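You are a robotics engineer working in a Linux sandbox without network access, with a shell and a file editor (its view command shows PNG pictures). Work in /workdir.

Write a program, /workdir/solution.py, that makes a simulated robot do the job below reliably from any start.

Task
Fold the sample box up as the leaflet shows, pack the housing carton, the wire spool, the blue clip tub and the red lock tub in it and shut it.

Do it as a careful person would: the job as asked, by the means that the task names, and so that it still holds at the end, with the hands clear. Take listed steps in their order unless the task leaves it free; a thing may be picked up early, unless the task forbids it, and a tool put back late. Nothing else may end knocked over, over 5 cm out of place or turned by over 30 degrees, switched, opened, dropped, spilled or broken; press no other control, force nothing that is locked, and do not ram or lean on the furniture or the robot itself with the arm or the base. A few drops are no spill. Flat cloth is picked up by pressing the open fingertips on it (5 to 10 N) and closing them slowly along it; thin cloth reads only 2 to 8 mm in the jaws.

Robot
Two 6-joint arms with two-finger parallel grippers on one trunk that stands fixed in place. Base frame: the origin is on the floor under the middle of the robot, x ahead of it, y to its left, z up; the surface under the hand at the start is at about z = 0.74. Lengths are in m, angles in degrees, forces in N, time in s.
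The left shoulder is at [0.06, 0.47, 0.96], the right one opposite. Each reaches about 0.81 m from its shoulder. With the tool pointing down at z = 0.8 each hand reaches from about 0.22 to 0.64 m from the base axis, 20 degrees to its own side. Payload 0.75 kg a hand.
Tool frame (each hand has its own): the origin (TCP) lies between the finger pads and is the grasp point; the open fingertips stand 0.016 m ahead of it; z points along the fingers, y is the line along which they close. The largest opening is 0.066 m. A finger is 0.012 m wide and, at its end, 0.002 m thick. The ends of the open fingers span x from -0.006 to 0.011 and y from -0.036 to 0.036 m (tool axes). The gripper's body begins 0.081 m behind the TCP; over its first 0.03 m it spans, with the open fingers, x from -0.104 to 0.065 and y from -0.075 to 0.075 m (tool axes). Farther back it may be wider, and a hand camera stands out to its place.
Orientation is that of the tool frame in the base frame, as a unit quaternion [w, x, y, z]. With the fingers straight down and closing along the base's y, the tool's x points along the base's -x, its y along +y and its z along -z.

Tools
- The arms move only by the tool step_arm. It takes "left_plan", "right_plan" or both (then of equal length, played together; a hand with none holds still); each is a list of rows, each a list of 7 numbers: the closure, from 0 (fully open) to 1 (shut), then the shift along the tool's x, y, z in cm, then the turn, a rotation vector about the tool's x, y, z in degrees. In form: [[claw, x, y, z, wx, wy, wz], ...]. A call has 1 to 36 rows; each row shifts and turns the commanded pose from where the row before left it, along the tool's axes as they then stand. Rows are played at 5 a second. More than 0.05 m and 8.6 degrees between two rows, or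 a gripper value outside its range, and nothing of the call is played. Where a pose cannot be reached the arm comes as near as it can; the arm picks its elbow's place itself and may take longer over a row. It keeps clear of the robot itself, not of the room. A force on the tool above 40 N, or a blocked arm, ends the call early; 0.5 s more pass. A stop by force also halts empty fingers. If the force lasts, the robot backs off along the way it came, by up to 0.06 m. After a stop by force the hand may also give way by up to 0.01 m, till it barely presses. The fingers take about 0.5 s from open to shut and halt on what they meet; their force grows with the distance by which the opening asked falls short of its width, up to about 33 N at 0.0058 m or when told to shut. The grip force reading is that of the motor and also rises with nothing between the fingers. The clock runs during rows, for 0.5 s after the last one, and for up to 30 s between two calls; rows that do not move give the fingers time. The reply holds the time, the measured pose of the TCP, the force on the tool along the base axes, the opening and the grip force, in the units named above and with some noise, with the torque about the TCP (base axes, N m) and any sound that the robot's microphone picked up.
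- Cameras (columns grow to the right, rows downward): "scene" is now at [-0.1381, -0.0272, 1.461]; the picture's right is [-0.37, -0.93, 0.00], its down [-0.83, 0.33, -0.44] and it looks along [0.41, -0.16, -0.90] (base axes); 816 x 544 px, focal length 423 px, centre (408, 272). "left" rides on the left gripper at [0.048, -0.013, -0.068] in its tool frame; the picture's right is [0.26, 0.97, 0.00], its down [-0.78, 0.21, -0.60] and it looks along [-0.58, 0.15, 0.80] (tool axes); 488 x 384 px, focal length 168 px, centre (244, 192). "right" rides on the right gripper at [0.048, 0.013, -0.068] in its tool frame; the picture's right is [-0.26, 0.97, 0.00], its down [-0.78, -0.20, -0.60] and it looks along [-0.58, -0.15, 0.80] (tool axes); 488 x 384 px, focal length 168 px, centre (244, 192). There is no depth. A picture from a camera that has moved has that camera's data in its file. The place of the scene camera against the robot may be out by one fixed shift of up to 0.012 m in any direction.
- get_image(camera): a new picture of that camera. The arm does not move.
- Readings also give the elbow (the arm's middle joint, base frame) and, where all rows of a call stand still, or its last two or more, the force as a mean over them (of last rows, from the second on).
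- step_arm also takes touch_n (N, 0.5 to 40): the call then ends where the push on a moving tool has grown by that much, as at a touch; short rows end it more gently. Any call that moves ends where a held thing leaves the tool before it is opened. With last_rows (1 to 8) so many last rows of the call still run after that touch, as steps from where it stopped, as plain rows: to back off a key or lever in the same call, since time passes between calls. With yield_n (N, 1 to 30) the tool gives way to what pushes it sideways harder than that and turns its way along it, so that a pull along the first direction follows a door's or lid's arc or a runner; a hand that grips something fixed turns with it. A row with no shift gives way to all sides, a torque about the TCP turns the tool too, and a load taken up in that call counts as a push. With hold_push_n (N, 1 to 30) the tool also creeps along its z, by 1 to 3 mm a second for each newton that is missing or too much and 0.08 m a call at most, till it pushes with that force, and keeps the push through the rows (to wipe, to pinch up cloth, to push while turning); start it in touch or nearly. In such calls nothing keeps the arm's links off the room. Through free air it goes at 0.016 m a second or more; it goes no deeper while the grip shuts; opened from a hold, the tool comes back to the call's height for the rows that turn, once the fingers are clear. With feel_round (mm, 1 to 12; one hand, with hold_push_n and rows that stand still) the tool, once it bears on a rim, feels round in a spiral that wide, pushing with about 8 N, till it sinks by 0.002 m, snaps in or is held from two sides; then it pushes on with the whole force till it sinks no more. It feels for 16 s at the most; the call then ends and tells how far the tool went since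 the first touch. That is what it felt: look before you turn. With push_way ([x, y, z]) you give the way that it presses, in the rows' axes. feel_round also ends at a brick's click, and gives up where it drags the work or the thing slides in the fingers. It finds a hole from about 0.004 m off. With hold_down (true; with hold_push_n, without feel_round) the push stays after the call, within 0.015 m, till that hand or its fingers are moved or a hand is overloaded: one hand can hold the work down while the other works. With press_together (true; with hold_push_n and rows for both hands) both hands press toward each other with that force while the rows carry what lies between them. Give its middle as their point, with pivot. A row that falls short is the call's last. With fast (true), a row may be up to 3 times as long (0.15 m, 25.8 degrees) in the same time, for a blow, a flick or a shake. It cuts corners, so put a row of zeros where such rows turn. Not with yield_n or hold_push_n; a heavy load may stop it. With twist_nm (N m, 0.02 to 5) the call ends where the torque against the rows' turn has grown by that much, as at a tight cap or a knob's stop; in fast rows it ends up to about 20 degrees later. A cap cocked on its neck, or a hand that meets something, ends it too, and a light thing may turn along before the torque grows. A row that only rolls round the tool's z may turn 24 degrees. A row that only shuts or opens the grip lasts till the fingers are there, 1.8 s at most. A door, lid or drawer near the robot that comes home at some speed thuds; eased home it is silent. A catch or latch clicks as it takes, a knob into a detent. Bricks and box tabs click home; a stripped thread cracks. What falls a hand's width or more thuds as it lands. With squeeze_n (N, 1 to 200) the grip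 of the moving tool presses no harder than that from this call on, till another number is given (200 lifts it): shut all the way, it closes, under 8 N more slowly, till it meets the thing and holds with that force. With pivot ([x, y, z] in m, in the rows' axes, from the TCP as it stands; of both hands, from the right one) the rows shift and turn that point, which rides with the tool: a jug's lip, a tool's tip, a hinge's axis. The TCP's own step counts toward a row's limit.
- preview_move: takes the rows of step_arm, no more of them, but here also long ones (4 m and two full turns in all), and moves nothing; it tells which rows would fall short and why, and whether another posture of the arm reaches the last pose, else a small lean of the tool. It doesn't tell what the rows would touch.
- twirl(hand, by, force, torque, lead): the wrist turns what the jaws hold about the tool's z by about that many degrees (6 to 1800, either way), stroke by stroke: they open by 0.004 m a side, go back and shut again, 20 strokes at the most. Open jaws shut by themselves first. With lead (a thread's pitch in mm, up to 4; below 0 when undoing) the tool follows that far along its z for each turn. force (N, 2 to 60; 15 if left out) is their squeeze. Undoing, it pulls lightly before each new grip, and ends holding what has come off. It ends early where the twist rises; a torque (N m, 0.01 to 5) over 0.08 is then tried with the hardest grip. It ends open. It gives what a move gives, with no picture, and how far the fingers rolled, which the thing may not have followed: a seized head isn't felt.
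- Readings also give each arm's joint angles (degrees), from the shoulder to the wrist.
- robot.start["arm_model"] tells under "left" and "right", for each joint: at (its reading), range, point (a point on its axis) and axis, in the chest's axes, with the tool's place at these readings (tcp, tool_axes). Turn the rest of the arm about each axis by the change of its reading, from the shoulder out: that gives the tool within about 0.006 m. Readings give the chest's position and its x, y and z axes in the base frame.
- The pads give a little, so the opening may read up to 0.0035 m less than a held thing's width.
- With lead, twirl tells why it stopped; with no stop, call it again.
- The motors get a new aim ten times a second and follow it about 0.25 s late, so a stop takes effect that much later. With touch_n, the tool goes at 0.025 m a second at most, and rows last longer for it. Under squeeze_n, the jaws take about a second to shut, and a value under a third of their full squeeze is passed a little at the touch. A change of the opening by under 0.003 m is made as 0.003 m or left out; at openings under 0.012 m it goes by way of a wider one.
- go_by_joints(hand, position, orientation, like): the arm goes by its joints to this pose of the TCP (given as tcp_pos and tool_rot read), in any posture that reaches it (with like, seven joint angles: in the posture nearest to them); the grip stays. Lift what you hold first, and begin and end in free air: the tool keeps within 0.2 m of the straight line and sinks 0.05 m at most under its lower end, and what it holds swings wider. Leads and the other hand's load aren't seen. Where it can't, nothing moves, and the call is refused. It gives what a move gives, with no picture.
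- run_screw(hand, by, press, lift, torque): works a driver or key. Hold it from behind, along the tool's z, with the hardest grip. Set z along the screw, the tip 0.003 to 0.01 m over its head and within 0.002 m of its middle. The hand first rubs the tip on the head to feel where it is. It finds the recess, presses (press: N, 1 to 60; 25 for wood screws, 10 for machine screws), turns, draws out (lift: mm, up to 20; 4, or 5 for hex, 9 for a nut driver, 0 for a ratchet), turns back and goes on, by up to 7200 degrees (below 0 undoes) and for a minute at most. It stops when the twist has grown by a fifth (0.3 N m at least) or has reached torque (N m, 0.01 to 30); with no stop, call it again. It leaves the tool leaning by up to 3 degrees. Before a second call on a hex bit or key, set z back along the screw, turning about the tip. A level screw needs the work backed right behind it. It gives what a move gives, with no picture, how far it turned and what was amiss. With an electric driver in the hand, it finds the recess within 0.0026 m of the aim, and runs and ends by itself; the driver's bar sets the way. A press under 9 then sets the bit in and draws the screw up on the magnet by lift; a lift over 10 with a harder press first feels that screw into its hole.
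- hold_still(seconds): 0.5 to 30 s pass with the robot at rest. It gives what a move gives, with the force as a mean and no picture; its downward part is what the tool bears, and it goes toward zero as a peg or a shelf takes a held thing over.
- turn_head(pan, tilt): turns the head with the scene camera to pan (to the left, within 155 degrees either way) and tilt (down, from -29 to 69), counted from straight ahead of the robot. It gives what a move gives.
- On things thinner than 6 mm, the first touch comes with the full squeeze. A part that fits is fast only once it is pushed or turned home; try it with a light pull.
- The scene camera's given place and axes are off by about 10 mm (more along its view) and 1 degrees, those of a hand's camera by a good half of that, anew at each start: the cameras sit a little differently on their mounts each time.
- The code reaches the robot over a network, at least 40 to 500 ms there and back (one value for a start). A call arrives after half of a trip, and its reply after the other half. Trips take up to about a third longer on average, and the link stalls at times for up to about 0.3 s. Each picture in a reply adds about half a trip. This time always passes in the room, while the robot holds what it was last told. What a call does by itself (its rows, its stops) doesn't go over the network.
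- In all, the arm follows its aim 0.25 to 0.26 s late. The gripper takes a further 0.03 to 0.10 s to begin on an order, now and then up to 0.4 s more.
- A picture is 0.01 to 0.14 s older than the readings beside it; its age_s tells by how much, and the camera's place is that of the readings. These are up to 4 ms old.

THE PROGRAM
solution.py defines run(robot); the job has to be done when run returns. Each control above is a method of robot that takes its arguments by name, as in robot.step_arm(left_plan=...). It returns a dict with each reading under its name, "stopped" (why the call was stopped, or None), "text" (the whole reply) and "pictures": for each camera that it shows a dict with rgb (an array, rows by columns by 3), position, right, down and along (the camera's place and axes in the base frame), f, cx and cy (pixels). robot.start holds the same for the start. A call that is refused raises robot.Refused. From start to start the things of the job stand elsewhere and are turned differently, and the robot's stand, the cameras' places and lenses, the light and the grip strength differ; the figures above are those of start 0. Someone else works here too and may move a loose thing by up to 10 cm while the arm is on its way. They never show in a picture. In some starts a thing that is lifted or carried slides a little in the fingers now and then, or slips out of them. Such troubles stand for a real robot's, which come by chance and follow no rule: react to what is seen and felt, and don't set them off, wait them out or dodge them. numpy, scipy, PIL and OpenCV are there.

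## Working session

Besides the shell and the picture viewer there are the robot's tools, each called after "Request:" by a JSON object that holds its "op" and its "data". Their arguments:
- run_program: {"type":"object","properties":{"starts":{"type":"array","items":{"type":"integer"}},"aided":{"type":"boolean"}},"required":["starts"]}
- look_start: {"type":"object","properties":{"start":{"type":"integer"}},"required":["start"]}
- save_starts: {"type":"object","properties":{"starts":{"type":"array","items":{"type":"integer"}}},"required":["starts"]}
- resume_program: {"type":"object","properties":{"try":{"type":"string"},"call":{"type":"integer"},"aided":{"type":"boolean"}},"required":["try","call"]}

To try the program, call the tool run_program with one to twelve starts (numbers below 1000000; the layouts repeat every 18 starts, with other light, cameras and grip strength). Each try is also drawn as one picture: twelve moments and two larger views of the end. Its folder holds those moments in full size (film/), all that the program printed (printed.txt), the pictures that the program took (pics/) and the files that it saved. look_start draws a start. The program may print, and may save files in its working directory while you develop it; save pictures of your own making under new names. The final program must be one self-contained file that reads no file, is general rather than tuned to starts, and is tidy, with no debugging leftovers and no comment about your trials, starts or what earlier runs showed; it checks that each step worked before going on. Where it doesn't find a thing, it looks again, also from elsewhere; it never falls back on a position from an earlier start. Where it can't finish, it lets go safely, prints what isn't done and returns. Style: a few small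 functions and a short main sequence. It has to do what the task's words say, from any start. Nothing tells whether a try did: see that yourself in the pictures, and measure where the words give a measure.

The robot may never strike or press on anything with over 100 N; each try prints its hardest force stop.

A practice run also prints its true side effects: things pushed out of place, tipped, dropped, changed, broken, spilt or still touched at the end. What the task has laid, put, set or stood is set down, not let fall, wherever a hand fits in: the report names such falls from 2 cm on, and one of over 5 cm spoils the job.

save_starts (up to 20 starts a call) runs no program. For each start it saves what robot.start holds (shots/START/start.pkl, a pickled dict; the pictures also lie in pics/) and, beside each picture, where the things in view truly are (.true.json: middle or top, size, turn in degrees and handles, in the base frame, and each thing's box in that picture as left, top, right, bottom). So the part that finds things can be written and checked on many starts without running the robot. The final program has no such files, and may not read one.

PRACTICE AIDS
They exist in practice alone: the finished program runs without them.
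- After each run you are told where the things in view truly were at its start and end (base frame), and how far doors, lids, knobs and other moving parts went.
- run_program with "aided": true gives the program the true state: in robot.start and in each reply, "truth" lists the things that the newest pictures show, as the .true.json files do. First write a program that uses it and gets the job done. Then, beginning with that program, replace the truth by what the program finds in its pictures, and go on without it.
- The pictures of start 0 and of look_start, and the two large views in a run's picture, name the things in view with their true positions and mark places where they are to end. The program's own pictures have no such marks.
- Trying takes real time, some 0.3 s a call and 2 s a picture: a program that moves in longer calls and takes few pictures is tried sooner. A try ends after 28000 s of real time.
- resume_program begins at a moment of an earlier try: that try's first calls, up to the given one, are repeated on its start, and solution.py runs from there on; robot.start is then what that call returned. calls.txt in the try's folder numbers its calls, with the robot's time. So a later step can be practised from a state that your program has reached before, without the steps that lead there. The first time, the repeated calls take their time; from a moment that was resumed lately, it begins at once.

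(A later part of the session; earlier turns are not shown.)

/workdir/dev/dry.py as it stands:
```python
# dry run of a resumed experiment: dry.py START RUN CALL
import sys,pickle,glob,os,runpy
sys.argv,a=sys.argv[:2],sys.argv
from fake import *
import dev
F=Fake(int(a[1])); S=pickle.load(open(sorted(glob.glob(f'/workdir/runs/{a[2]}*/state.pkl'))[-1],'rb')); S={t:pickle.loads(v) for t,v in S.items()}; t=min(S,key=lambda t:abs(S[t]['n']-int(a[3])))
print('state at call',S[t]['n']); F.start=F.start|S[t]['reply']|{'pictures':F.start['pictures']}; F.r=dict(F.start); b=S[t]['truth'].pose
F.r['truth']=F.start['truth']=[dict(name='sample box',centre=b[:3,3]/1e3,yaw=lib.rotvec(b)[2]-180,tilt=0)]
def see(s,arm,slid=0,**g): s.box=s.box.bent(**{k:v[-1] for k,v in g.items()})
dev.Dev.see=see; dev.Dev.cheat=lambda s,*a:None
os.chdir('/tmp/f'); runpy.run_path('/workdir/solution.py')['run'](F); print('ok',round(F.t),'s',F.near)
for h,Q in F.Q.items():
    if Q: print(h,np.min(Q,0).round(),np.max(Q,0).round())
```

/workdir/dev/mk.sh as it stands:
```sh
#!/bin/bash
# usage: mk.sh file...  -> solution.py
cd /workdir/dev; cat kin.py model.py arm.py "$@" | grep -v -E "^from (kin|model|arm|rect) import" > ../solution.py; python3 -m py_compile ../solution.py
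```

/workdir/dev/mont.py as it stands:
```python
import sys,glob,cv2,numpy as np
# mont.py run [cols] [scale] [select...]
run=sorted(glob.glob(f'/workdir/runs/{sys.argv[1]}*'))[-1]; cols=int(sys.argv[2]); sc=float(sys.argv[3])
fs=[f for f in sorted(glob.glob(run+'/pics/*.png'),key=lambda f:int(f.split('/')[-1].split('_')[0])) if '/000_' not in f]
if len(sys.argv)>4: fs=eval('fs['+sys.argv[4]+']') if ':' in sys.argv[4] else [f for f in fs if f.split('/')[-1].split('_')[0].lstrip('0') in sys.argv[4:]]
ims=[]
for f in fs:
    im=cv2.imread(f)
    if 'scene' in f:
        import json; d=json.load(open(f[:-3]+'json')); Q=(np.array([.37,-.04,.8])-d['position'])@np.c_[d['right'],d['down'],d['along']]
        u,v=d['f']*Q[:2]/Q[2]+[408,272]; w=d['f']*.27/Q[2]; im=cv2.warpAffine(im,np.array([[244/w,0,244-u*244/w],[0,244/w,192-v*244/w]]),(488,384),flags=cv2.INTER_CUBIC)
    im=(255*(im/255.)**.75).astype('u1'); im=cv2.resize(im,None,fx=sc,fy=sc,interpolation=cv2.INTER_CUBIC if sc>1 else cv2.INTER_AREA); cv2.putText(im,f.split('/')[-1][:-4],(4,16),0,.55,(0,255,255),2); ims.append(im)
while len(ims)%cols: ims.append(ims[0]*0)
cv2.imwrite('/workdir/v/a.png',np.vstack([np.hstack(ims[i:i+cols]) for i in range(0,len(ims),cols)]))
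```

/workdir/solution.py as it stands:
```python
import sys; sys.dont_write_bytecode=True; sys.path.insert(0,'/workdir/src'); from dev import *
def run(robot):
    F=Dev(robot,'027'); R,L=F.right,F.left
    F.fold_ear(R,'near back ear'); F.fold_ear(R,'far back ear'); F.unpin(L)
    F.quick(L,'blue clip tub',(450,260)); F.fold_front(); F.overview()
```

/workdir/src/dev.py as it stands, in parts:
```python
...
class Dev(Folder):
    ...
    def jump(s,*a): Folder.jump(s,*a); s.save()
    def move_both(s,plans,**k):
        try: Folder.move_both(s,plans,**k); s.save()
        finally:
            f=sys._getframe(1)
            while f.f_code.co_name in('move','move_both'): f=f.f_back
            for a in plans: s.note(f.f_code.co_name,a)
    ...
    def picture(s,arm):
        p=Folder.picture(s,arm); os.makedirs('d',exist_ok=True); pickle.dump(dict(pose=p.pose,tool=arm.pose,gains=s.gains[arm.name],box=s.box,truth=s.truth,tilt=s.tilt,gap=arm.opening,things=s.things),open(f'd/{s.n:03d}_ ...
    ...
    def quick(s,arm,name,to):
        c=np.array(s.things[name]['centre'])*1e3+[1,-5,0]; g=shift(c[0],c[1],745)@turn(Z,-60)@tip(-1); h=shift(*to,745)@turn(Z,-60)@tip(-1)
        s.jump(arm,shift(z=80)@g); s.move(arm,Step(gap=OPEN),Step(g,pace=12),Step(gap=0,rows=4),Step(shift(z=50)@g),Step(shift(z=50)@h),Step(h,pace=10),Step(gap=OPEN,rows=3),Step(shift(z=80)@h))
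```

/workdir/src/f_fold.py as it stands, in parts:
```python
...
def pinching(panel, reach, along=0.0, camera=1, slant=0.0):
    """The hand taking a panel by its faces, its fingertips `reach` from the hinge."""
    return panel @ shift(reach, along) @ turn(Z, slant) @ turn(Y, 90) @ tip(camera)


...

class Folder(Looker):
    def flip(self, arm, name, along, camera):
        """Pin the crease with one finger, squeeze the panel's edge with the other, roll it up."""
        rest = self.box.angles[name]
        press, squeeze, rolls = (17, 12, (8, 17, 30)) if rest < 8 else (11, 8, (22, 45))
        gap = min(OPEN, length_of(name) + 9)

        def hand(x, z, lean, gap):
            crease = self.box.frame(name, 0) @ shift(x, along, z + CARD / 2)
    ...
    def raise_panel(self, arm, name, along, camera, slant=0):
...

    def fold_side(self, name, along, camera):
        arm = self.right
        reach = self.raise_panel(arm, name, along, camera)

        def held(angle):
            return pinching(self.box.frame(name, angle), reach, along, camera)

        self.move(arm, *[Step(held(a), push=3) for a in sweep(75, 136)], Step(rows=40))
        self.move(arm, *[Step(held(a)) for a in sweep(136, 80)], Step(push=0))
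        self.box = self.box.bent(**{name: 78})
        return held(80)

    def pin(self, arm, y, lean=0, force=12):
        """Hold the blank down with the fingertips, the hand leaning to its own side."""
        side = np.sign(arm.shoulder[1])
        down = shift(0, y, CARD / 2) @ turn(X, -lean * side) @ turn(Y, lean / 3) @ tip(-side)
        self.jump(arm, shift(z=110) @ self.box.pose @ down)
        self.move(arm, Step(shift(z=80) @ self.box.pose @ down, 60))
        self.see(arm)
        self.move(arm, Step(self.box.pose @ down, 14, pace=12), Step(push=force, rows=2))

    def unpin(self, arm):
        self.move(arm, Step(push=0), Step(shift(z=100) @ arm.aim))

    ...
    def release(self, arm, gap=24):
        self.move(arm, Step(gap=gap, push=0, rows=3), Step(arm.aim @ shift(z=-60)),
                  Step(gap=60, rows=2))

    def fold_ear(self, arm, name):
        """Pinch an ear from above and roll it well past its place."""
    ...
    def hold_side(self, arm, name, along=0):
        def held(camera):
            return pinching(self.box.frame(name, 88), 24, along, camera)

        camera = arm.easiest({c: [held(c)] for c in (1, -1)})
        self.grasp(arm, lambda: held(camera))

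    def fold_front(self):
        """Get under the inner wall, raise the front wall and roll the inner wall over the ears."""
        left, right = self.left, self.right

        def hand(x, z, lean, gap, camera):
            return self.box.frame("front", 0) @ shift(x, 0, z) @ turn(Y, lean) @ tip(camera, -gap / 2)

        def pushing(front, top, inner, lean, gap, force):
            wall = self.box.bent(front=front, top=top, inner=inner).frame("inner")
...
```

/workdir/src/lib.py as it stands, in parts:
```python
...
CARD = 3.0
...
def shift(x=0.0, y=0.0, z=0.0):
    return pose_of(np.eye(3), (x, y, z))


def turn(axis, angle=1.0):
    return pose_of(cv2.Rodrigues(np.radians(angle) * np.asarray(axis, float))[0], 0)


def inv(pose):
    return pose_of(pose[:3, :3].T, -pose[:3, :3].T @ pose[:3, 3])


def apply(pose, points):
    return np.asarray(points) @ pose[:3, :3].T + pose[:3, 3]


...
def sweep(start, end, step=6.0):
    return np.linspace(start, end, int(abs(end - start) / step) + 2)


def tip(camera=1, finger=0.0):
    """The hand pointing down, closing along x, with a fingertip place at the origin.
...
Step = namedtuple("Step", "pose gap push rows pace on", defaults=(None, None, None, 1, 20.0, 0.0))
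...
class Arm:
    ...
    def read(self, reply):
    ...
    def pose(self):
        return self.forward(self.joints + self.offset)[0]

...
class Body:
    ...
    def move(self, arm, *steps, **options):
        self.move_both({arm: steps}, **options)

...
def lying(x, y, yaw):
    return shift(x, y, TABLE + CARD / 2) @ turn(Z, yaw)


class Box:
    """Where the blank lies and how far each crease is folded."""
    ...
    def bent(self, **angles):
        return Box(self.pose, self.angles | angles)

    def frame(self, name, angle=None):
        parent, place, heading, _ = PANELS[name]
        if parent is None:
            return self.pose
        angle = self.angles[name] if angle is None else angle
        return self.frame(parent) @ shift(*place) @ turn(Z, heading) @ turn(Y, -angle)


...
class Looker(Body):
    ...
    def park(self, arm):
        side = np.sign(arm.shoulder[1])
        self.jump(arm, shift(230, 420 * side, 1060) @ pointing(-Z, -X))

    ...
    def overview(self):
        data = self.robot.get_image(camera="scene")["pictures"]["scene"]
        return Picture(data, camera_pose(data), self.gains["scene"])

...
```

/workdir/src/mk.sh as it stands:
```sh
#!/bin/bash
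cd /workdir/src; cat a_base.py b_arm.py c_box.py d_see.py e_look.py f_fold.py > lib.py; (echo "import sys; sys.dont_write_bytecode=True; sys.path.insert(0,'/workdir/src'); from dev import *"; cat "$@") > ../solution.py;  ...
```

```bash
cd /workdir; cat runs/029*/out.txt
```

```text
122 resumed at 294.0 294.0
124 grasp r -89,-118,86 e -1,-2,0 g40/0 F5 fs=81 ns=80 ffe=83 nfe=84 @=329,-28,-1
125 fit r s0.69 1.7,-6.5,-0.1 -0.0,0.1,-0.1 fs=77/81 ffe=80/83 nfe=80/84
126 grasp r -87,-120,21 e -1,-2,-3 g2/33 F4 ns=86
128 fold_ear r -50,-87,25 e 2,0,-1 g2/33 F18 nbe=84 @=327,-29,-1(2, 0)
129 release r -54,-85,86 e -0,2,-0 g60/0 F6 ns=80 @=327,-29,-1
130 fit r s0.60 1.8,-5.6,0.2 0.0,0.2,-0.6 fs=78/81 ffe=80/83 nfe=80/84 nbe=80/84
132 grasp r 90,-118,82 e -2,-0,-2 g40/0 F5 
133 fit r s0.47 0.7,-6.6,0.0 -0.1,0.1,-0.7 fs=79/81 ffe=80/83 nfe=80/84 nbe=80/84
134 grasp r 89,-119,21 e -1,-2,-3 g2/33 F6 fs=87 @=326,-29,-2
136 fold_ear r 55,-88,23 e -2,-0,-2 g2/33 F17 fbe=84
137 release r 61,-89,85 e 0,-1,-1 g60/0 F7 fs=82
138 fit r s0.66 1.9,-6.1,-0.1 0.0,0.0,-0.4 ffe=81/83 fbe=80/84 nfe=80/84 nbe=80/84
139 unpin l 4,157,103 e 1,0,1 g40/0 F8 @=327,-30,-2
141 quick l 113,296,81 e -0,2,-3 g66/0 F7 
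143 fit l s0.61 2.2,-4.7,1.3 -0.2,-0.0,-0.5 fs=78/82 ns=78/80 fbe=80/84 nfe=81/84 nbe=80/84
145 grasp r -87,-5,84 e 0,-2,-1 g40/0 F5 
146 fit r s0.50 0.7,-4.1,0.0 0.1,-0.0,-0.2 fs=79/82 ns=77/80 fbe=81/84 nfe=81/84 nbe=80/84
147 grasp r -85,-5,23 e 2,-1,-1 g2/33 F9 ns=87 @=328,-30,-2
148 fold_fro r -83,-5,72 e 1,-2,-2 g2/33 F8 ns=74 @=324,-31,-2(28, 14)
148 fold_fro l 4,203,14 e -0,-0,1 g0/26 F10 
149 fold_fro l 10,169,26 e 5,9,-4 r 1,0,2 g0/26 F13 front=6 top=5 inner=5 @=321,-34,-3(30, 14)
150 fold_fro r -85,-5,25 e 0,-2,1 g2/33 F7 ns=90 front=17 top=9 inner=8 @=325,-32,-3(6, 3)
151 release r -84,16,83 e 0,-0,-0 g60/0 F7 ns=80 front=3 top=1 inner=1 @=322,-48,-1
153 pin r 3,-27,81 e -1,-1,-0 g60/0 F5 
154 fit r s0.53 1.5,-6.2,-0.7 -0.1,0.0,-0.7 ns=77/80 fbe=81/83 nbe=80/84 front=25/3
155 pin r 1,-45,4 e 0,-0,3 r -0,-2,2 g13/0 F26 fbe=78 @=322,-49,-1
156 fold_fro l -1,98,78 e -4,-7,3 g0/26 F13 
157 fold_fro l -4,67,59 e -7,-3,-2 g37/0 F13 
159 fold_fro l -1,67,35 e -4,5,-8 g41/0 F13 
161 fold_fro l 8,75,24 e 6,12,-6 r 2,-0,0 g29/0 F18 
163 fold_fro l 4,75,20 e 1,2,-3 g0/26 F20 
164 fold_fro l -8,64,21 e -10,-9,-2 g0/26 F16 
165 release l 3,74,83 e 1,1,0 g60/0 F7 
166 fit l s0.70 -0.3,-5.3,-0.1 0.1,0.0,-0.8 ns=77/80 fbe=81/78 nbe=80/84 front=90/3 top=90/1 inner=90/1
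```

```bash
cd /workdir; python3 - <<'E'
s=open('src/f_fold.py').read()
i=s.index("    def fold_front(")
s=s[:i]+'''    def under_front(self, x, z, lean, gap, along=0):
        """The left hand leaning outward, its inner fingertip placed from the front crease."""
        crease = self.box.frame("front", 0)
        return crease @ shift(x, along, z) @ turn(Y, lean) @ tip(CAMERA, -gap / 2)

    def pushing(self, front, top, inner, lean, gap, force, along=0):
        wall = self.box.bent(front=front, top=top, inner=inner).frame("inner")
        x, _, z = apply(inv(self.box.frame("front", 0)) @ wall, (26, 0, -3))
        return Step(self.under_front(x, z, lean, gap, along), gap, force * wall[:3, 2], pace=7)

    def lift_front(self):
        """Lift the blank by a side, get a finger under the front wall and bend it up."""
        left, right = self.left, self.right
        self.jump(left, self.under_front(130, 90, 42, 0, 35))
        self.hold_side(right, "near side")
        grip = right.aim
        self.move_both({right: [Step(shift(z=60) @ grip, pace=8)],
                        left: [Step(self.under_front(125, 10, 42, 0, 35), 0, pace=10)]})
        self.move(left, Step(self.under_front(72, 9, 42, 0, 35), pace=8))
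        self.move_both({right: [Step(grip, rows=8), Step(push=10, rows=2)],
                        left: [Step(rows=3), self.pushing(20, 4, 4, 42, 0, 1, 35)._replace(rows=6)]})
        self.move(left, *[self.pushing(a, a / 3.5, a / 4.5, 42, 0, a / 30, 35) for a in (32, 45, 60)],
                  Step(rows=5), Step(self.under_front(105, 35, 42, 0, 35), push=0, pace=12),
                  Step(self.under_front(135, 60, 42, 0)))
        self.release(right)
        self.see(right, front=(0, 30), top=(4,), inner=(4,))

    def fold_front(self):
        """Raise the front wall and roll the inner wall over the ears."""
        left, right = self.left, self.right
        self.pin(right, -40, 25, 15)
        self.move(left, Step(self.under_front(115, 20, 40, 0), pace=12), self.pushing(20, 4, 4, 40, 0, 0),
                  *[self.pushing(a, a / 3.5, a / 4.5, 40, 0, a / 25) for a in (32, 45, 60)])
        self.move(left, self.pushing(75, 22, 17, 40, 30, 3), self.pushing(90, 26, 20, 40, 38, 4))
        self.picture(left)
        self.move(left, self.pushing(90, 38, 30, 36, 40, 4), self.pushing(90, 50, 40, 30, 42, 5))
        self.picture(left)
        self.move(left, self.pushing(90, 62, 50, 16, 37, 5), self.pushing(90, 75, 60, 0, 30, 4))
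        self.picture(left)
        self.move(left, Step(self.under_front(-8.3, 24, 0, 9.8), 12, (0, 0, 0), rows=5), Step(gap=0, rows=4))
        self.move(left, Step(push=-4 * self.box.pose[:3, 1] - 4 * Z, rows=3), Step(rows=3))
        self.release(left, 30)
        self.see(left, front=(60, 90), top=(90,), inner=(90,))
'''
s=s.replace("class Folder(Looker):","CAMERA = 1\n\n\nclass Folder(Looker):")
open('src/f_fold.py','w').write(s)
E
cat > src/e8.py <<'E'
def run(robot):
    F=Dev(robot,'029'); R,L=F.right,F.left
    F.lift_front(); F.fold_front(); F.overview()
E
for c in -1 1; do sed -i "s/^CAMERA = .*/CAMERA = $c/" src/f_fold.py; src/mk.sh e8.py; (cd dev; python3 dry.py 17 029 141); done
```

```text
state at call 141
state at call 141
ok 48 s {('lift_front', 4, 'hands'): -7}
left [ 26.  11.  75.  -3.  30. -59.] [ 58.  44. 134.  98.  69.  58.]
right [ 45.  21.  85.   1.  33. -20.] [ 68.  39. 104.  47.  63. 114.]Traceback (most recent call last):
  File "/workdir/dev/dry.py", line 11, in <module>
    os.chdir('/tmp/f'); runpy.run_path('/workdir/solution.py')['run'](F); print('ok',round(F.t),'s',F.near)
                        ~~~~~~~~~~~~~~~~~~~~~~~~~~~~~~~~~~~~~~~~~~~~~^^^
  File "/workdir/solution.py", line 4, in run
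    F.lift_front(); F.fold_front(); F.overview()
                    ~~~~~~~~~~~~^^
  File "/workdir/src/lib.py", line 855, in fold_front
    self.move(left, self.pushing(90, 38, 30, 36, 40, 4), self.pushing(90, 50, 40, 30, 42, 5))
    ~~~~~~~~~^^^^^^^^^^^^^^^^^^^^^^^^^^^^^^^^^^^^^^^^^^^^^^^^^^^^^^^^^^^^^^^^^^^^^^^^^^^^^^^^
  File "/workdir/src/lib.py", line 246, in move
    self.move_both({arm: steps}, **options)
    ~~~~~~~~~~~~~~^^^^^^^^^^^^^^^^^^^^^^^^^
  File "/workdir/src/dev.py", line 32, in move_both
    try: Folder.move_both(s,plans,**k); s.save()
         ~~~~~~~~~~~~~~~~^^^^^^^^^^^^^
  File "/workdir/src/lib.py", line 249, in move_both
    plans = {arm: arm.rows(steps) for arm, steps in plans.items()}
                  ~~~~~~~~^^^^^^^
  File "/workdir/src/lib.py", line 217, in rows
    rows.append(self.row(blend(self.aim, pose, t), self.gap + t * (gap - self.gap),
                ~~~~~~~~^^^^^^^^^^^^^^^^^^^^^^^^^^^^^^^^^^^^^^^^^^^^^^^^^^^^^^^^^^^
                         self.wrench + t * (wrench - self.wrench)))
                         ^^^^^^^^^^^^^^^^^^^^^^^^^^^^^^^^^^^^^^^^^
  File "/workdir/src/lib.py", line 196, in row
    joints = self.inverse(pose, self.wanted)
  File "/workdir/src/lib.py", line 166, in inverse
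    raise Trouble(f"the {self.name} hand cannot reach {pose[:3, 3].round()}")
lib.Trouble: the left hand cannot reach [328.  45. 807.]
```

```bash
cd /workdir; sed -i 's/self.hold_side(right, "near side")/self.hold_side(right, "near side", 30)/' src/f_fold.py; src/mk.sh e8.py; (cd dev; python3 dry.py 17 029 141)
```

```text
state at call 141
ok 48 s {('lift_front', 4, 'hands'): 14}
left [ 26.  11.  75.  -3.  30. -59.] [ 58.  44. 134.  98.  69.  58.]
right [ 45.  21.  93.   1.  33. -21.] [ 67.  38. 104.  47.  59. 114.]
```

Request:
{"op": "resume_program", "data": {"try": "029_start17", "call": 141, "aided": true}}

```text
start 17: the program ran to its end; ended at 411 s after 27 calls; force stops 0; side effects: sample box is still touched; sample box left back ear is still touched; picture: runs/030_start17/film.png
truly, at the start (base frame, m): sample box middle [0.405, -0.088, 0.741], turned -167.0 degrees; housing carton middle [0.526, 0.156, 0.751], turned 96.0 degrees; sample box inside top [0.406, -0.09, 0.743], turned -167.0 degrees; wire spool middle [0.642, 0.203, 0.751], turned 96.0 degrees; blue clip tub middle [0.338, 0.178, 0.751], turned 103.0 degrees; red lock tub middle [0.302, 0.339, 0.751], turned -3.0 degrees; sample box right side middle [0.298, -0.113, 0.741], turned to 0.0 degrees (shut 90.0, open 0.0); sample box front wall middle [0.381, 0.014, 0.741], turned to -0.0 degrees (shut 90.0, open 0.0); sample box right front ear middle [0.274, -0.009, 0.741], turned to -0.0 degrees (shut 90.0, open 0.0); sample box wall top middle [0.375, 0.041, 0.741], turned to -0.0 degrees (shut 90.0, open 0.0); sample box inner wall middle [0.369, 0.066, 0.741], turned to 0.0 degrees (shut 90.0, open 0.0); sample box back wall middle [0.43, -0.19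, 0.741], turned to -0.0 degrees (shut 90.0, open 0.0); sample box right back ear middle [0.323, -0.215, 0.741], turned to 0.0 degrees (shut 90.0, open 0.0); sample box left side middle [0.513, -0.063, 0.741], turned to 0.0 degrees (shut 90.0, open 0.0); sample box left front ear middle [0.488, 0.042, 0.741], turned to -0.0 degrees (shut 90.0, open 0.0); black lead plug middle [0.467, 0.406, 0.746], turned -90.0 degrees
truly, at the end (base frame, m): sample box middle [0.331, -0.031, 0.741], turned 178.0 degrees; housing carton middle [0.526, 0.156, 0.751], turned 96.0 degrees; sample box inside top [0.33, -0.033, 0.743], turned 178.0 degrees; wire spool middle [0.642, 0.203, 0.751], turned 96.0 degrees; blue clip tub middle [0.446, 0.268, 0.751], turned 104.0 degrees; red lock tub middle [0.302, 0.339, 0.751], turned -3.0 degrees; sample box inner wall middle [0.334, 0.076, 0.808], turned to 8.3 degrees (shut 90.0, open 0.0); sample box back wall middle [0.327, -0.137, 0.741], turned to 0.3 degrees (shut 90.0, open 0.0); sample box wall top middle [0.334, 0.079, 0.782], turned to 37.4 degrees (shut 90.0, open 0.0); sample box left back ear middle [0.391, -0.115, 0.768], turned to 83.1 degrees (shut 90.0, open 0.0); sample box right back ear middle [0.263, -0.11, 0.769], turned to 83.6 degrees (shut 90.0, open 0.0); sample box front wall middle [0.334, 0.065, 0.76], turned to 51.9 degrees (shut 90.0, open 0.0); sample box left front ear middle [0.394, 0.048, 0.769], turned to 83.3 degrees (shut 90.0, open 0.0); sample box right front ear middle [0.272, 0.051, 0.77], turned to 84.7 degrees (shut 90.0, open 0.0); sample box left side middle [0.42, -0.035, 0.765], turned to 82.4 degrees (shut 90.0, open 0.0); sample box right side middle [0.24, -0.028, 0.765], turned to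 80.3 degrees (shut 90.0, open 0.0)
truly, parts that move: sample box right side turns from 90 (shut) to 0 (open) degrees: 0 at the start, 0 to 87.6 on the way, 80.3 at the end; sample box front wall turns from 90 (shut) to 0 (open) degrees: -0 at the start, -3.2 to 95 on the way, 51.9 at the end; sample box right front ear turns from 90 (shut) to 0 (open) degrees: -0 at the start, -0 to 122.2 on the way, 84.7 at the end; sample box wall top turns from 90 (shut) to 0 (open) degrees: -0 at the start, -0.3 to 70.2 on the way, 37.4 at the end; sample box inner wall turns from 90 (shut) to 0 (open) degrees: 0 at the start, 0 to 21 on the way, 8.3 at the end; sample box back wall turns from 90 (shut) to 0 (open) degrees: -0 at the start, -1 to 0.3 on the way, 0.3 at the end; sample box right back ear turns from 90 (shut) to 0 (open) degrees: 0 at the start, -1.3 to 145.9 on the way, 83.6 at the end; sample box left side turns from 90 (shut) to 0 (open) degrees: 0 at the start, 0 to 87.2 on the way, 82.4 at the end
```

```bash
cd /workdir; cat runs/030*/out.txt
```

```text
141 resumed at 359.3 359.3
144 grasp r -88,-36,83 e 1,-1,-1 g40/0 F6 fs=82 ns=80 ffe=83 fbe=84 nfe=84 nbe=84 @=327,-30,-2
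145 fit r s0.57 0.8,-4.1,0.1 -0.0,-0.0,-0.4 ffe=81/83 fbe=81/84 nfe=80/84 nbe=80/84
146 grasp r -86,-34,22 e 2,-1,-2 g2/33 F10 ns=87 @=328,-31,-2
147 lift_fro r -81,-36,82 e 1,-1,-2 g2/33 F9 ns=71 @=323,-29,-2(34, 17)
147 lift_fro l -29,201,11 e -0,-1,1 g0/25 F9 
148 lift_fro l -31,167,3 e 5,11,-6 g0/24 F22 @=324,-37,-4(34, 17)
149 lift_fro r -85,-34,22 e 2,-2,-2 g2/32 F17 ns=88 front=23 top=9 inner=8 @=327,-32,-2
149 lift_fro l -32,157,27 e 1,2,-2 g0/25 F15 
150 lift_fro l 0,213,58 e -2,-1,-2 g0/24 F8 front=30 top=1 inner=1
151 release r -90,-31,83 e -1,1,-1 g60/0 F7 ns=80
152 fit r s0.59 1.4,-4.4,0.5 0.1,-0.1,-0.8 ffe=81/83 nfe=80/85 nbe=80/84 front=23/30 top=12/1 inner=10/1
154 pin r -0,-43,82 e -1,1,1 g60/0 F6 
155 fit r s0.60 2.2,-5.9,0.2 0.1,0.1,-0.9 ffe=81/83 nfe=80/85 nbe=80/84 front=23/30 top=12/1 inner=10/1
156 pin r 1,-48,4 e 1,-1,2 r -1,-2,2 g13/0 F26 @=329,-31,-2
157 fold_fro l -1,98,75 e -3,-4,2 g0/24 F7 fs=80 ffe=85 front=72 top=5 inner=4
158 fold_fro l -3,69,60 e -3,-1,-2 g38/0 F17 ffe=121 nfe=122 front=95 top=23 inner=12 @=330,-31,-2
160 fold_fro l -3,61,47 e -3,-0,3 g41/1 F18 ffe=115 nfe=115 top=57
162 fold_fro l -2,58,53 e -3,-4,20 g30/0 F34 ffe=117 nfe=117 top=60 inner=18
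164 fold_fro l -2,54,53 e -3,-17,29 r -3,-1,-1 g0/26 F21 fs=82 ns=82 ffe=105 nfe=101 front=81 top=70 inner=21
165 fold_fro l -2,50,53 e -3,-21,28 r -4,-1,-0 g0/26 F16 ffe=110 nfe=106 front=85
166 release l 1,73,84 e 1,2,-0 g60/0 F8 ns=80 ffe=83 nfe=85 front=52 top=37 inner=8
167 fit l s0.68 -0.4,-5.7,-0.1 0.1,-0.0,-0.4 fs=80/82 nfe=81/85 nbe=80/84 front=90/52 top=90/37 inner=90/8
```

```bash
cd /workdir; python3 dev/mont.py 030 2 1.3 -5:
```

```text
(no output)
```

View /workdir/v/a.png

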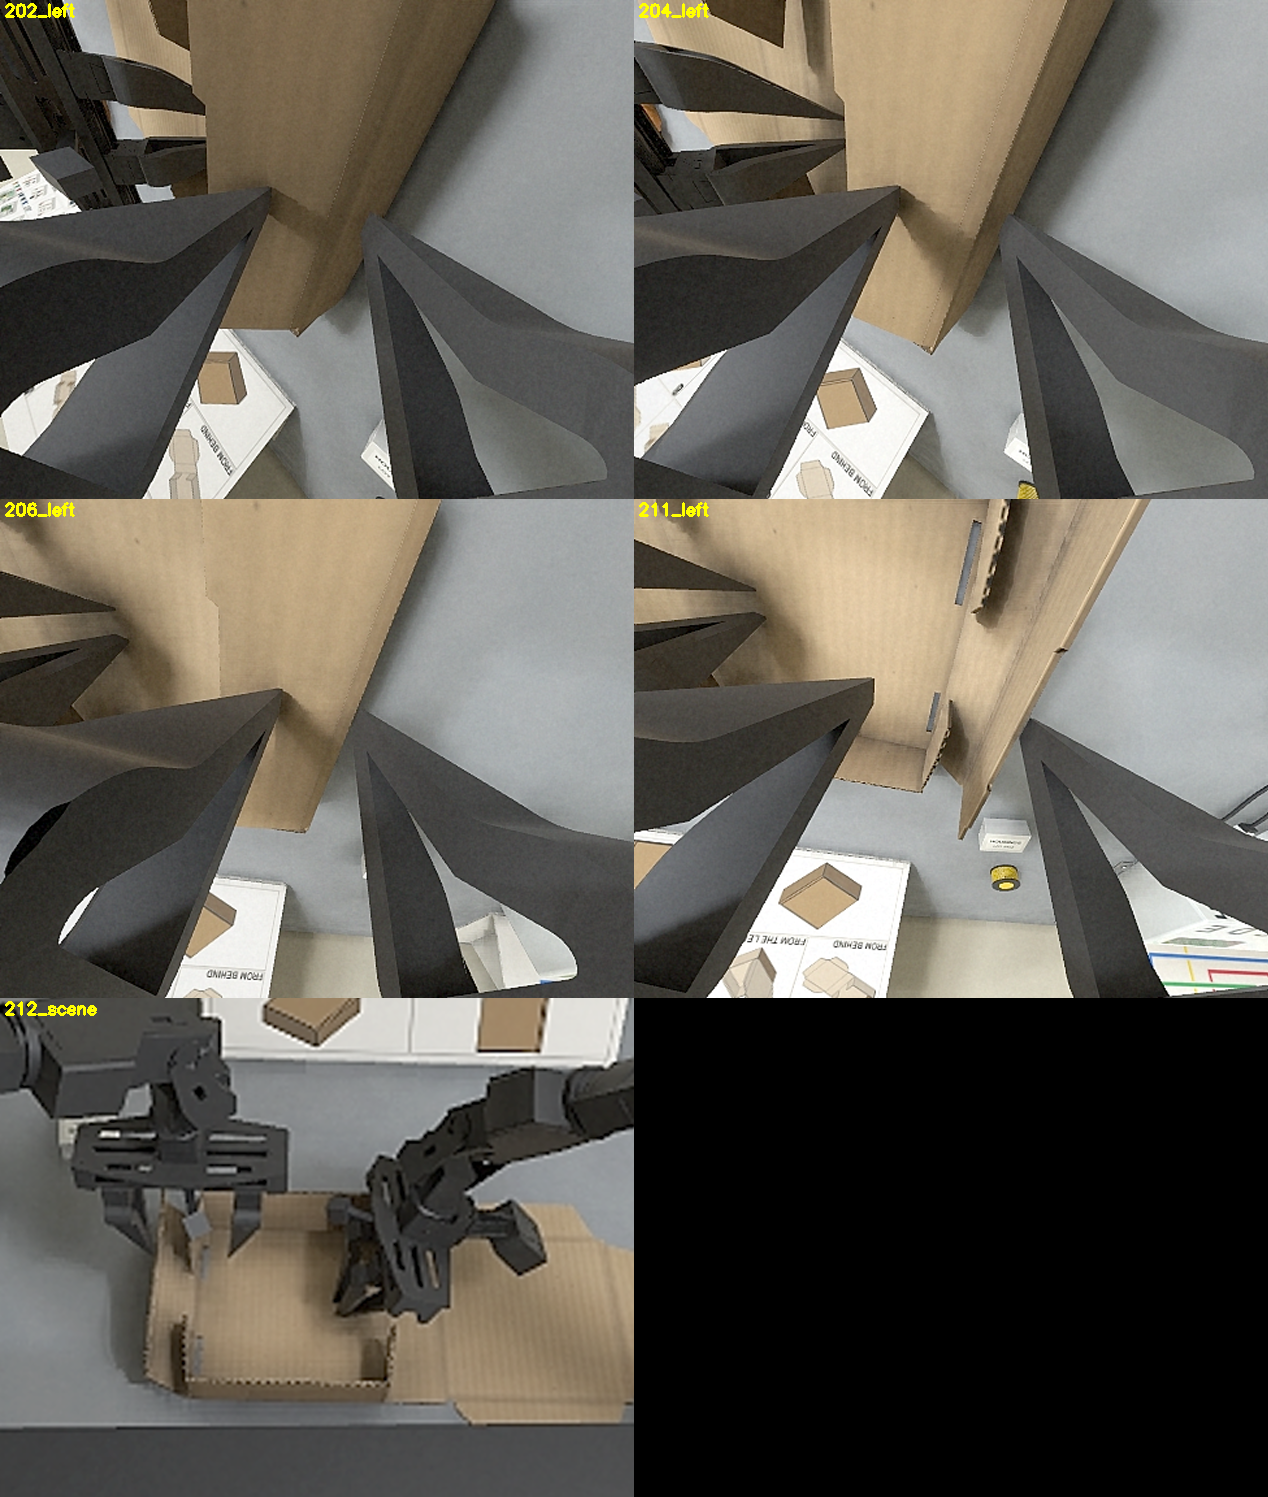

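```bash
cd /workdir; cat > src/e9.py <<'E'
def run(robot):
    F=Dev(robot,'030'); R,L=F.right,F.left; P=F.pushing
    F.box=F.box.bent(front=30,top=1,inner=1)
    F.move(L, Step(F.under_front(115, 20, 40, 0), pace=12), P(22, 1, 1, 40, 0, 0),*[P(a, 5, 4, 40, 0, a / 30) for a in (35, 50, 65)])
    F.move(L,P(80,6,5,40,30,3),P(92,12,8,40,38,3),P(92,30,12,40,38,4))
    for a in [(90,50,13,38,44,4),(82,70,15,34,48,5),(82,85,22,28,48,5),(83,90,35,20,46,5),(85,90,50,10,42,5),(88,90,65,0,32,4)]:
        F.move(L,P(*a))
        if a[2] in(22,50): F.picture(L)
    F.move(L, Step(F.under_front(-6.3, 24, 0, 9.8), 12, (0, 0, 0), rows=5), Step(gap=0, rows=4)); F.picture(L)
    F.move(L, Step(push=-4 * F.box.pose[:3, 1] - 4 * Z, rows=3), Step(rows=3))
    F.release(L, 30); F.see(L, front=(60, 90), top=(90,), inner=(90,))
E
src/mk.sh e9.py; (cd dev; python3 dry.py 17 030 156)
```

```text
state at call 156
ok 21 s {('run', 11, 'hands'): 24, ('release', 12, 'hands'): 24}
left [ 28.  25.  74.  -2.  31. -43.] [ 58.  46. 127.  81.  69.  57.]
```

Request:
{"op": "resume_program", "data": {"try": "030_start17", "call": 156, "aided": true}}

```text
start 17: the program ran to its end; ended at 415 s after 15 calls; force stops 0; side effects: sample box is still touched; sample box left back ear is still touched; picture: runs/031_start17/film.png
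truly, at the start (base frame, m): sample box middle [0.405, -0.088, 0.741], turned -167.0 degrees; housing carton middle [0.526, 0.156, 0.751], turned 96.0 degrees; sample box inside top [0.406, -0.09, 0.743], turned -167.0 degrees; wire spool middle [0.642, 0.203, 0.751], turned 96.0 degrees; blue clip tub middle [0.338, 0.178, 0.751], turned 103.0 degrees; red lock tub middle [0.302, 0.339, 0.751], turned -3.0 degrees; sample box right side middle [0.298, -0.113, 0.741], turned to 0.0 degrees (shut 90.0, open 0.0); sample box front wall middle [0.381, 0.014, 0.741], turned to -0.0 degrees (shut 90.0, open 0.0); sample box right front ear middle [0.274, -0.009, 0.741], turned to -0.0 degrees (shut 90.0, open 0.0); sample box wall top middle [0.375, 0.041, 0.741], turned to -0.0 degrees (shut 90.0, open 0.0); sample box inner wall middle [0.369, 0.066, 0.741], turned to 0.0 degrees (shut 90.0, open 0.0); sample box back wall middle [0.43, -0.19, 0.741], turned to -0.0 degrees (shut 90.0, open 0.0); sample box right back ear middle [0.323, -0.215, 0.741], turned to 0.0 degrees (shut 90.0, open 0.0); sample box left side middle [0.513, -0.063, 0.741], turned to 0.0 degrees (shut 90.0, open 0.0); sample box left front ear middle [0.488, 0.042, 0.741], turned to -0.0 degrees (shut 90.0, open 0.0); black lead plug middle [0.467, 0.406, 0.746], turned -90.0 degrees
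truly, at the end (base frame, m): sample box middle [0.332, -0.031, 0.741], turned 179.0 degrees; housing carton middle [0.526, 0.156, 0.751], turned 96.0 degrees; sample box inside top [0.332, -0.033, 0.743], turned 179.0 degrees; wire spool middle [0.642, 0.203, 0.751], turned 96.0 degrees; blue clip tub middle [0.446, 0.268, 0.751], turned 104.0 degrees; red lock tub middle [0.302, 0.339, 0.751], turned -3.0 degrees; sample box inner wall middle [0.334, 0.064, 0.799], turned to 64.7 degrees (shut 90.0, open 0.0); sample box back wall middle [0.33, -0.137, 0.742], turned to 0.3 degrees (shut 90.0, open 0.0); sample box left back ear middle [0.393, -0.114, 0.767], turned to 82.1 degrees (shut 90.0, open 0.0); sample box wall top middle [0.334, 0.081, 0.781], turned to 26.4 degrees (shut 90.0, open 0.0); sample box right back ear middle [0.266, -0.111, 0.769], turned to 83.6 degrees (shut 90.0, open 0.0); sample box front wall middle [0.334, 0.065, 0.76], turned to 50.5 degrees (shut 90.0, open 0.0); sample box left front ear middle [0.393, 0.049, 0.767], turned to 83.3 degrees (shut 90.0, open 0.0); sample box left side middle [0.421, -0.033, 0.765], turned to 85.2 degrees (shut 90.0, open 0.0); sample box right side middle [0.242, -0.03, 0.765], turned to 80.3 degrees (shut 90.0, open 0.0); sample box lid middle [0.328, -0.237, 0.742], turned to -0.3 degrees (shut 90.0, open 0.0)
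truly, parts that move: sample box right side turns from 90 (shut) to 0 (open) degrees: 0 at the start, 0 to 87.6 on the way, 80.3 at the end; sample box front wall turns from 90 (shut) to 0 (open) degrees: -0 at the start, -0 to 93.6 on the way, 50.5 at the end; sample box right front ear turns from 90 (shut) to 0 (open) degrees: -0 at the start, -0 to 109.8 on the way, 84.7 at the end; sample box wall top turns from 90 (shut) to 0 (open) degrees: -0 at the start, -0.1 to 55.1 on the way, 26.4 at the end; sample box inner wall turns from 90 (shut) to 0 (open) degrees: 0 at the start, 0 to 113.6 on the way, 64.7 at the end; sample box back wall turns from 90 (shut) to 0 (open) degrees: -0 at the start, -1 to 0.3 on the way, 0.3 at the end; sample box right back ear turns from 90 (shut) to 0 (open) degrees: 0 at the start, 0 to 83.6 on the way, 83.6 at the end; sample box left side turns from 90 (shut) to 0 (open) degrees: 0 at the start, 0 to 85.5 on the way, 85.2 at the end
```

```bash
cd /workdir; cat runs/031*/out.txt
```

```text
156 resumed at 391.8 391.8
157 run l -1,103,75 e -3,-4,2 g0/24 F9 fs=80 ns=80 ffe=85 fbe=84 nfe=85 nbe=84 front=69 top=5 inner=4 @=329,-31,-2
158 run l -3,64,62 e -4,-3,1 g38/0 F15 ffe=110 nfe=110 front=94 top=27 inner=13
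159 run l -3,61,56 e -4,-4,3 g44/2 F15 ffe=106 nfe=106 top=41
160 run l -3,67,48 e -3,-3,2 g49/2 F13 ffe=99 nfe=100 front=90 top=55 @=330,-31,-2
161 run l -3,67,41 e -3,-3,5 g49/4 F16 top=43 inner=47
163 run l -2,68,40 e -3,-3,10 g47/3 F23 fs=82 ns=82 nfe=98 top=34 inner=64
164 run l -2,68,41 e -3,-3,13 g43/3 F26 ffe=95 nfe=96 top=26 inner=82
166 run l -1,69,36 e -0,-2,10 g33/3 F17 ns=84 ffe=89 nfe=89 front=88 top=28 inner=102 @=331,-31,-2
167 run l -1,69,36 e -0,-4,11 g18/28 F7 fs=85 fbe=82 front=90 top=31 inner=112
169 run l -0,69,36 e -0,-4,11 g16/21 F12 ns=86 ffe=91 nfe=91 top=33 inner=114 @=332,-31,-1
170 release l 1,75,84 e 1,2,-0 g60/0 F7 ns=80 ffe=83 nfe=85 front=50 top=26 inner=65
171 fit l s0.43 -2.9,-5.5,-0.1 0.0,0.0,-0.6 fs=80/85 nfe=80/85 nbe=80/84 front=60/50 top=92/26 inner=92/65
```

```bash
cd /workdir; python3 - <<'E'
s=open('src/f_fold.py').read()
i=s.index("    def fold_side("); j=s.index("    def pin(")
s=s[:i]+'''    def overfold(self, arm, name, along, camera, reach):
        """Roll a pinched wall over, press it nearly flat so that it keeps its fold, and stand it up."""
        crease = self.box.frame(name, 0)

        def held(angle, **options):
            return Step(pinching(self.box.frame(name, angle), reach, along, camera), **options)

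        def pressed(angle, lean, gap, force):
            place = apply(inv(crease) @ self.box.frame(name, angle), (reach, along, -CARD / 2))
            return Step(crease @ shift(*place) @ turn(Y, -lean) @ tip(camera, gap / 2), gap, force,
                        on=camera * gap / 2, rows=3)

        self.move(arm, *[held(a, push=3) for a in sweep(75, 130)])
        self.move(arm, pressed(142, 27, 20, 8))
        self.move(arm, pressed(165, 6, 32, 13), Step(rows=25))
        self.move(arm, pressed(142, 20, 24, 7), pressed(120, 12, 20, 2), held(97, gap=12, push=0, rows=3),
                  Step(gap=0, rows=3))
        self.box = self.box.bent(**{name: 95})

    def fold_side(self, name, along, camera):
        self.overfold(self.right, name, along, camera, self.raise_panel(self.right, name, along, camera))

    def carry(self, arm, goal):
        self.move(arm, Step(goal @ inv(self.box.pose) @ shift(z=2) @ arm.aim, pace=12))
        self.box = Box(goal, self.box.angles)

'''+s[j:]
i=s.index("    def fold_front(")
s=s[:i]+'''    def fold_front(self):
        """Raise the front wall and roll the inner wall over the ears."""
        left, right = self.left, self.right
        self.pin(right, -40, 25, 15)
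        self.move(left, Step(self.under_front(115, 20, 40, 0), pace=12), self.pushing(22, 1, 1, 40, 0, 0),
                  *[self.pushing(a, 5, 4, 40, 0, a / 30) for a in (35, 50, 65)])
        self.move(left, self.pushing(80, 6, 5, 40, 30, 3), self.pushing(90, 12, 8, 40, 38, 3),
                  self.pushing(90, 30, 12, 40, 38, 4))
        for way in [(88, 52, 13, 38, 46, 4), (85, 75, 15, 34, 48, 5), (85, 88, 22, 28, 48, 5),
                    (85, 90, 38, 18, 46, 5), (88, 90, 60, 0, 34, 4)]:
            self.move(left, self.pushing(*way))
        self.picture(left)
        self.move(left, Step(self.under_front(-8.3, 24, 0, 9.8), 12, (0, 0, 0), rows=5), Step(gap=0, rows=4))
        self.move(left, Step(push=-4 * self.box.pose[:3, 1] - 4 * Z, rows=3), Step(rows=3))
        self.release(left, 30)
        self.see(left, front=(60, 90), top=(90,), inner=(90,))
'''
s=s.replace("self.see(right, front=(0, 30), top=(4,), inner=(4,))","self.see(right, front=(0, 30))")
s=s.replace("self.pushing(a, a / 3.5, a / 4.5, 42, 0, a / 30, 35)","self.pushing(a, 5, 4, 42, 0, a / 30, 35)")
open('src/f_fold.py','w').write(s)
E
cat > src/e10.py <<'E'
def run(robot):
    F=Dev(robot,'021_start17'); R,L=F.right,F.left
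    F.quick(L,'blue clip tub',(450,260)); F.park(L)
    F.fold_side('far side',-55,-1); F.carry(R,lying(365,-90,0)); F.release(R); F.see(R,**{'far side':(80,95)})
    F.fold_side('near side',45,1); F.carry(R,lying(322,-33,0)); F.release(R); F.see(R,**{'near side':(80,95)})
    F.pin(R,-200)
    F.fold_ear(L,'far front ear'); F.fold_ear(L,'near front ear')
    F.unpin(R); F.pin(L,160)
    F.fold_ear(R,'near back ear'); F.fold_ear(R,'far back ear'); F.unpin(L)
    F.lift_front(); F.fold_front(); F.overview()
E
src/mk.sh e10.py; (cd dev; python3 dry.py 17 021_start17 33)
```

```text
state at call 33
ok 261 s {('flip', 760, 'plat'): -4, ('take_wall', 759, 'plat'): -4, ('fold_ear', 10, 'hands'): 19, ('lift_front', 11, 'hands'): 25}
left [ 16. -35.  52.  -5.  27. -63.] [ 68.  56. 138. 106.  95. 162.]
right [ 37.   8.  31. -98.  19. -70.] [ 68.  65. 121.  47.  95. 155.]
```

Request:
{"op": "resume_program", "data": {"try": "021_start17", "call": 33, "aided": true}}

```text
start 17: the program crashed; ended at 160 s after 38 calls; force stops 0; side effects: none; picture: runs/032_start17/film.png
truly, at the start (base frame, m): sample box middle [0.405, -0.088, 0.741], turned -167.0 degrees; housing carton middle [0.526, 0.156, 0.751], turned 96.0 degrees; sample box inside top [0.406, -0.09, 0.743], turned -167.0 degrees; wire spool middle [0.642, 0.203, 0.751], turned 96.0 degrees; blue clip tub middle [0.338, 0.178, 0.751], turned 103.0 degrees; red lock tub middle [0.302, 0.339, 0.751], turned -3.0 degrees; sample box right side middle [0.298, -0.113, 0.741], turned to 0.0 degrees (shut 90.0, open 0.0); sample box front wall middle [0.381, 0.014, 0.741], turned to -0.0 degrees (shut 90.0, open 0.0); sample box right front ear middle [0.274, -0.009, 0.741], turned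 to -0.0 degrees (shut 90.0, open 0.0); sample box wall top middle [0.375, 0.041, 0.741], turned to -0.0 degrees (shut 90.0, open 0.0); sample box inner wall middle [0.369, 0.066, 0.741], turned to 0.0 degrees (shut 90.0, open 0.0); sample box back wall middle [0.43, -0.19, 0.741], turned to -0.0 degrees (shut 90.0, open 0.0); sample box right back ear middle [0.323, -0.215, 0.741], turned to 0.0 degrees (shut 90.0, open 0.0); sample box left side middle [0.513, -0.063, 0.741], turned to 0.0 degrees (shut 90.0, open 0.0); sample box left front ear middle [0.488, 0.042, 0.741], turned to -0.0 degrees (shut 90.0, open 0.0); black lead plug middle [0.467, 0.406, 0.746], turned -90.0 degrees
truly, at the end (base frame, m): sample box middle [0.349, -0.087, 0.742], turned -180.0 degrees; housing carton middle [0.526, 0.156, 0.751], turned 96.0 degrees; wire spool middle [0.642, 0.203, 0.751], turned 96.0 degrees; blue clip tub middle [0.445, 0.269, 0.751], turned 104.0 degrees; red lock tub middle [0.302, 0.339, 0.751], turned -3.0 degrees; sample box right side middle [0.238, -0.088, 0.742], turned to 0.7 degrees (shut 90.0, open 0.0); sample box right back ear middle [0.239, -0.192, 0.742], turned to 0.7 degrees (shut 90.0, open 0.0); sample box back wall middle [0.349, -0.192, 0.742], turned to -0.1 degrees (shut 90.0, open 0.0); sample box right front ear middle [0.238, 0.02, 0.742], turned to 0.6 degrees (shut 90.0, open 0.0); sample box right lid wing middle [0.25, -0.296, 0.742], turned to 0.5 degrees (shut 90.0, open 0.0); sample box front wall middle [0.348, 0.018, 0.742], turned to 0.1 degrees (shut 90.0, open 0.0); sample box lid middle [0.35, -0.292, 0.741], turned to 0.1 degrees (shut 90.0, open 0.0); sample box left side middle [0.445, -0.087, 0.763], turned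 to 65.1 degrees (shut 90.0, open 0.0); sample box wall top middle [0.348, 0.045, 0.742], turned to -0.0 degrees (shut 90.0, open 0.0); sample box left back ear middle [0.446, -0.191, 0.763], turned to -0.5 degrees (shut 90.0, open 0.0); sample box inner wall middle [0.348, 0.071, 0.742], turned to 0.0 degrees (shut 90.0, open 0.0)
truly, parts that move: sample box right side turns from 90 (shut) to 0 (open) degrees: 0 at the start, 0 to 0.7 on the way, 0.7 at the end; sample box front wall turns from 90 (shut) to 0 (open) degrees: -0 at the start, -0 to 0.4 on the way, 0.1 at the end; sample box right front ear turns from 90 (shut) to 0 (open) degrees: -0 at the start, -0 to 0.6 on the way, 0.6 at the end; sample box wall top turns from 90 (shut) to 0 (open) degrees: -0 at the start, -0 to -0 on the way, -0 at the end; sample box inner wall turns from 90 (shut) to 0 (open) degrees: 0 at the start, 0 to 0 on the way, 0 at the end; sample box back wall turns from 90 (shut) to 0 (open) degrees: -0 at the start, -0.6 to 0.3 on the way, -0.1 at the end; sample box right back ear turns from 90 (shut) to 0 (open) degrees: 0 at the start, 0 to 0.8 on the way, 0.7 at the end; sample box left side turns from 90 (shut) to 0 (open) degrees: 0 at the start, 0 to 129 on the way, 65.1 at the end
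Traceback (most recent call last):
  File "solution.py", line 6, in run
    F.fold_side('near side',45,1); F.carry(R,lying(322,-33,0)); F.release(R); F.see(R,**{'near side':(80,95)})
    ~~~~~~~~~~~^^^^^^^^^^^^^^^^^^
  File "/workdir/src/lib.py", line 783, in fold_side
    self.overfold(self.right, name, along, camera, self.raise_panel(self.right, name, along, camera))
                                                   ~~~~~~~~~~~~~~~~^^^^^^^^^^^^^^^^^^^^^^^^^^^^^^^^^
  File "/workdir/src/lib.py", line 760, in raise_panel
    self.flip(arm, name, along, camera)
    ~~~~~~~~~^^^^^^^^^^^^^^^^^^^^^^^^^^
  File "/workdir/src/lib.py", line 720, in flip
    self.move(arm, Step(hand(-2.5, 0, -3.2, gap), gap, pace=9),
    ~~~~~~~~~^^^^^^^^^^^^^^^^^^^^^^^^^^^^^^^^^^^^^^^^^^^^^^^^^^
  File "/workdir/src/lib.py", line 246, in move
    self.move_both({arm: steps}, **options)
    ~~~~~~~~~~~~~~^^^^^^^^^^^^^^^^^^^^^^^^^
  File "/workdir/src/dev.py", line 32, in move_both
    try: Folder.move_both(s,plans,**k); s.save()
         ~~~~~~~~~~~~~~~~^^^^^^^^^^^^^
  File "/workdir/src/lib.py", line 257, in move_both
    raise Trouble(self.reply["stopped"] or "a hand fell short")
lib.Trouble: a hand fell short
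```

```bash
cd /workdir; grep -v -e ' fit ' -e ' flip ' -e grasp runs/032*/out.txt; grep -c flip runs/032*/out.txt
```

```text
33 resumed at 61.7 61.7
35 quick l 191,323,81 e 0,2,-3 g66/0 F8 @=355,-101,16
38 raise_pa r 111,-54,44 e -1,1,-1 g66/0 F7 
60 take_wal r 94,-63,23 e -3,0,-1 g2/33 F6 fs=73 @=341,-100,10
61 overfold r 70,-60,18 e -2,-1,0 g2/33 F7 fs=129 @=345,-102,9
62 overfold r 94,-61,8 e -5,-4,-3 g21/1 F10 fs=86 @=308,-110,9
63 overfold r 99,-62,2 e -3,-5,-3 g32/0 F13 fs=65 @=293,-113,9
64 overfold r 85,-61,23 e -0,-0,0 g2/8 F11 fs=91 @=343,-102,10(10, 4)
65 carry r 86,-62,25 e -1,-3,-1 g2/8 F15 @=361,-87,1(10, 5)
66 release r 91,-59,86 e -2,-1,1 g60/0 F8 fs=65 @=349,-87,0
69 raise_pa r -111,-53,47 e 0,-1,0 g66/0 F6 
18
```

```bash
cd /workdir; python3 - <<'E'
s=open('src/f_fold.py').read()
s=s.replace(" @ turn(Y, lean / 3) @ tip(-side)"," @ tip(-side)").replace("Step(self.box.pose @ down, 14, pace=12)","Step(self.box.pose @ down, 0, pace=12)")
s=s.replace("self.pin(right, -40, 25, 15)","self.pin(right, -36, 22, 15)")
s=s.replace("""[(88, 52, 13, 38, 46, 4), (85, 75, 15, 34, 48, 5), (85, 88, 22, 28, 48, 5),
                    (85, 90, 38, 18, 46, 5), (88, 90, 60, 0, 34, 4)]""","""[(86, 52, 13, 38, 46, 4), (79, 75, 15, 34, 50, 5), (79, 88, 24, 28, 50, 5),
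                    (81, 90, 42, 18, 46, 5), (86, 90, 62, 0, 34, 4)]""")
open('src/f_fold.py','w').write(s)
E
cat > src/e8.py <<'E'
def run(robot):
    F=Dev(robot,'030'); R,L=F.right,F.left; F.box=F.box.bent(front=30,top=1,inner=1)
    F.fold_front(); F.overview()
E
src/mk.sh e8.py; (cd dev; python3 dry.py 17 030 151)
```

```text
state at call 151
ok 26 s {('fold_front', 4, 'hands'): 16, ('release', 875, 'hands'): 16}
left [ 28.  25.  76.  -2.  30. -44.] [ 59.  45. 127.  83.  68.  57.]
right [ 50.  19. 103.  24.  24. 113.] [ 50.  36. 106.  36.  40. 127.]
```

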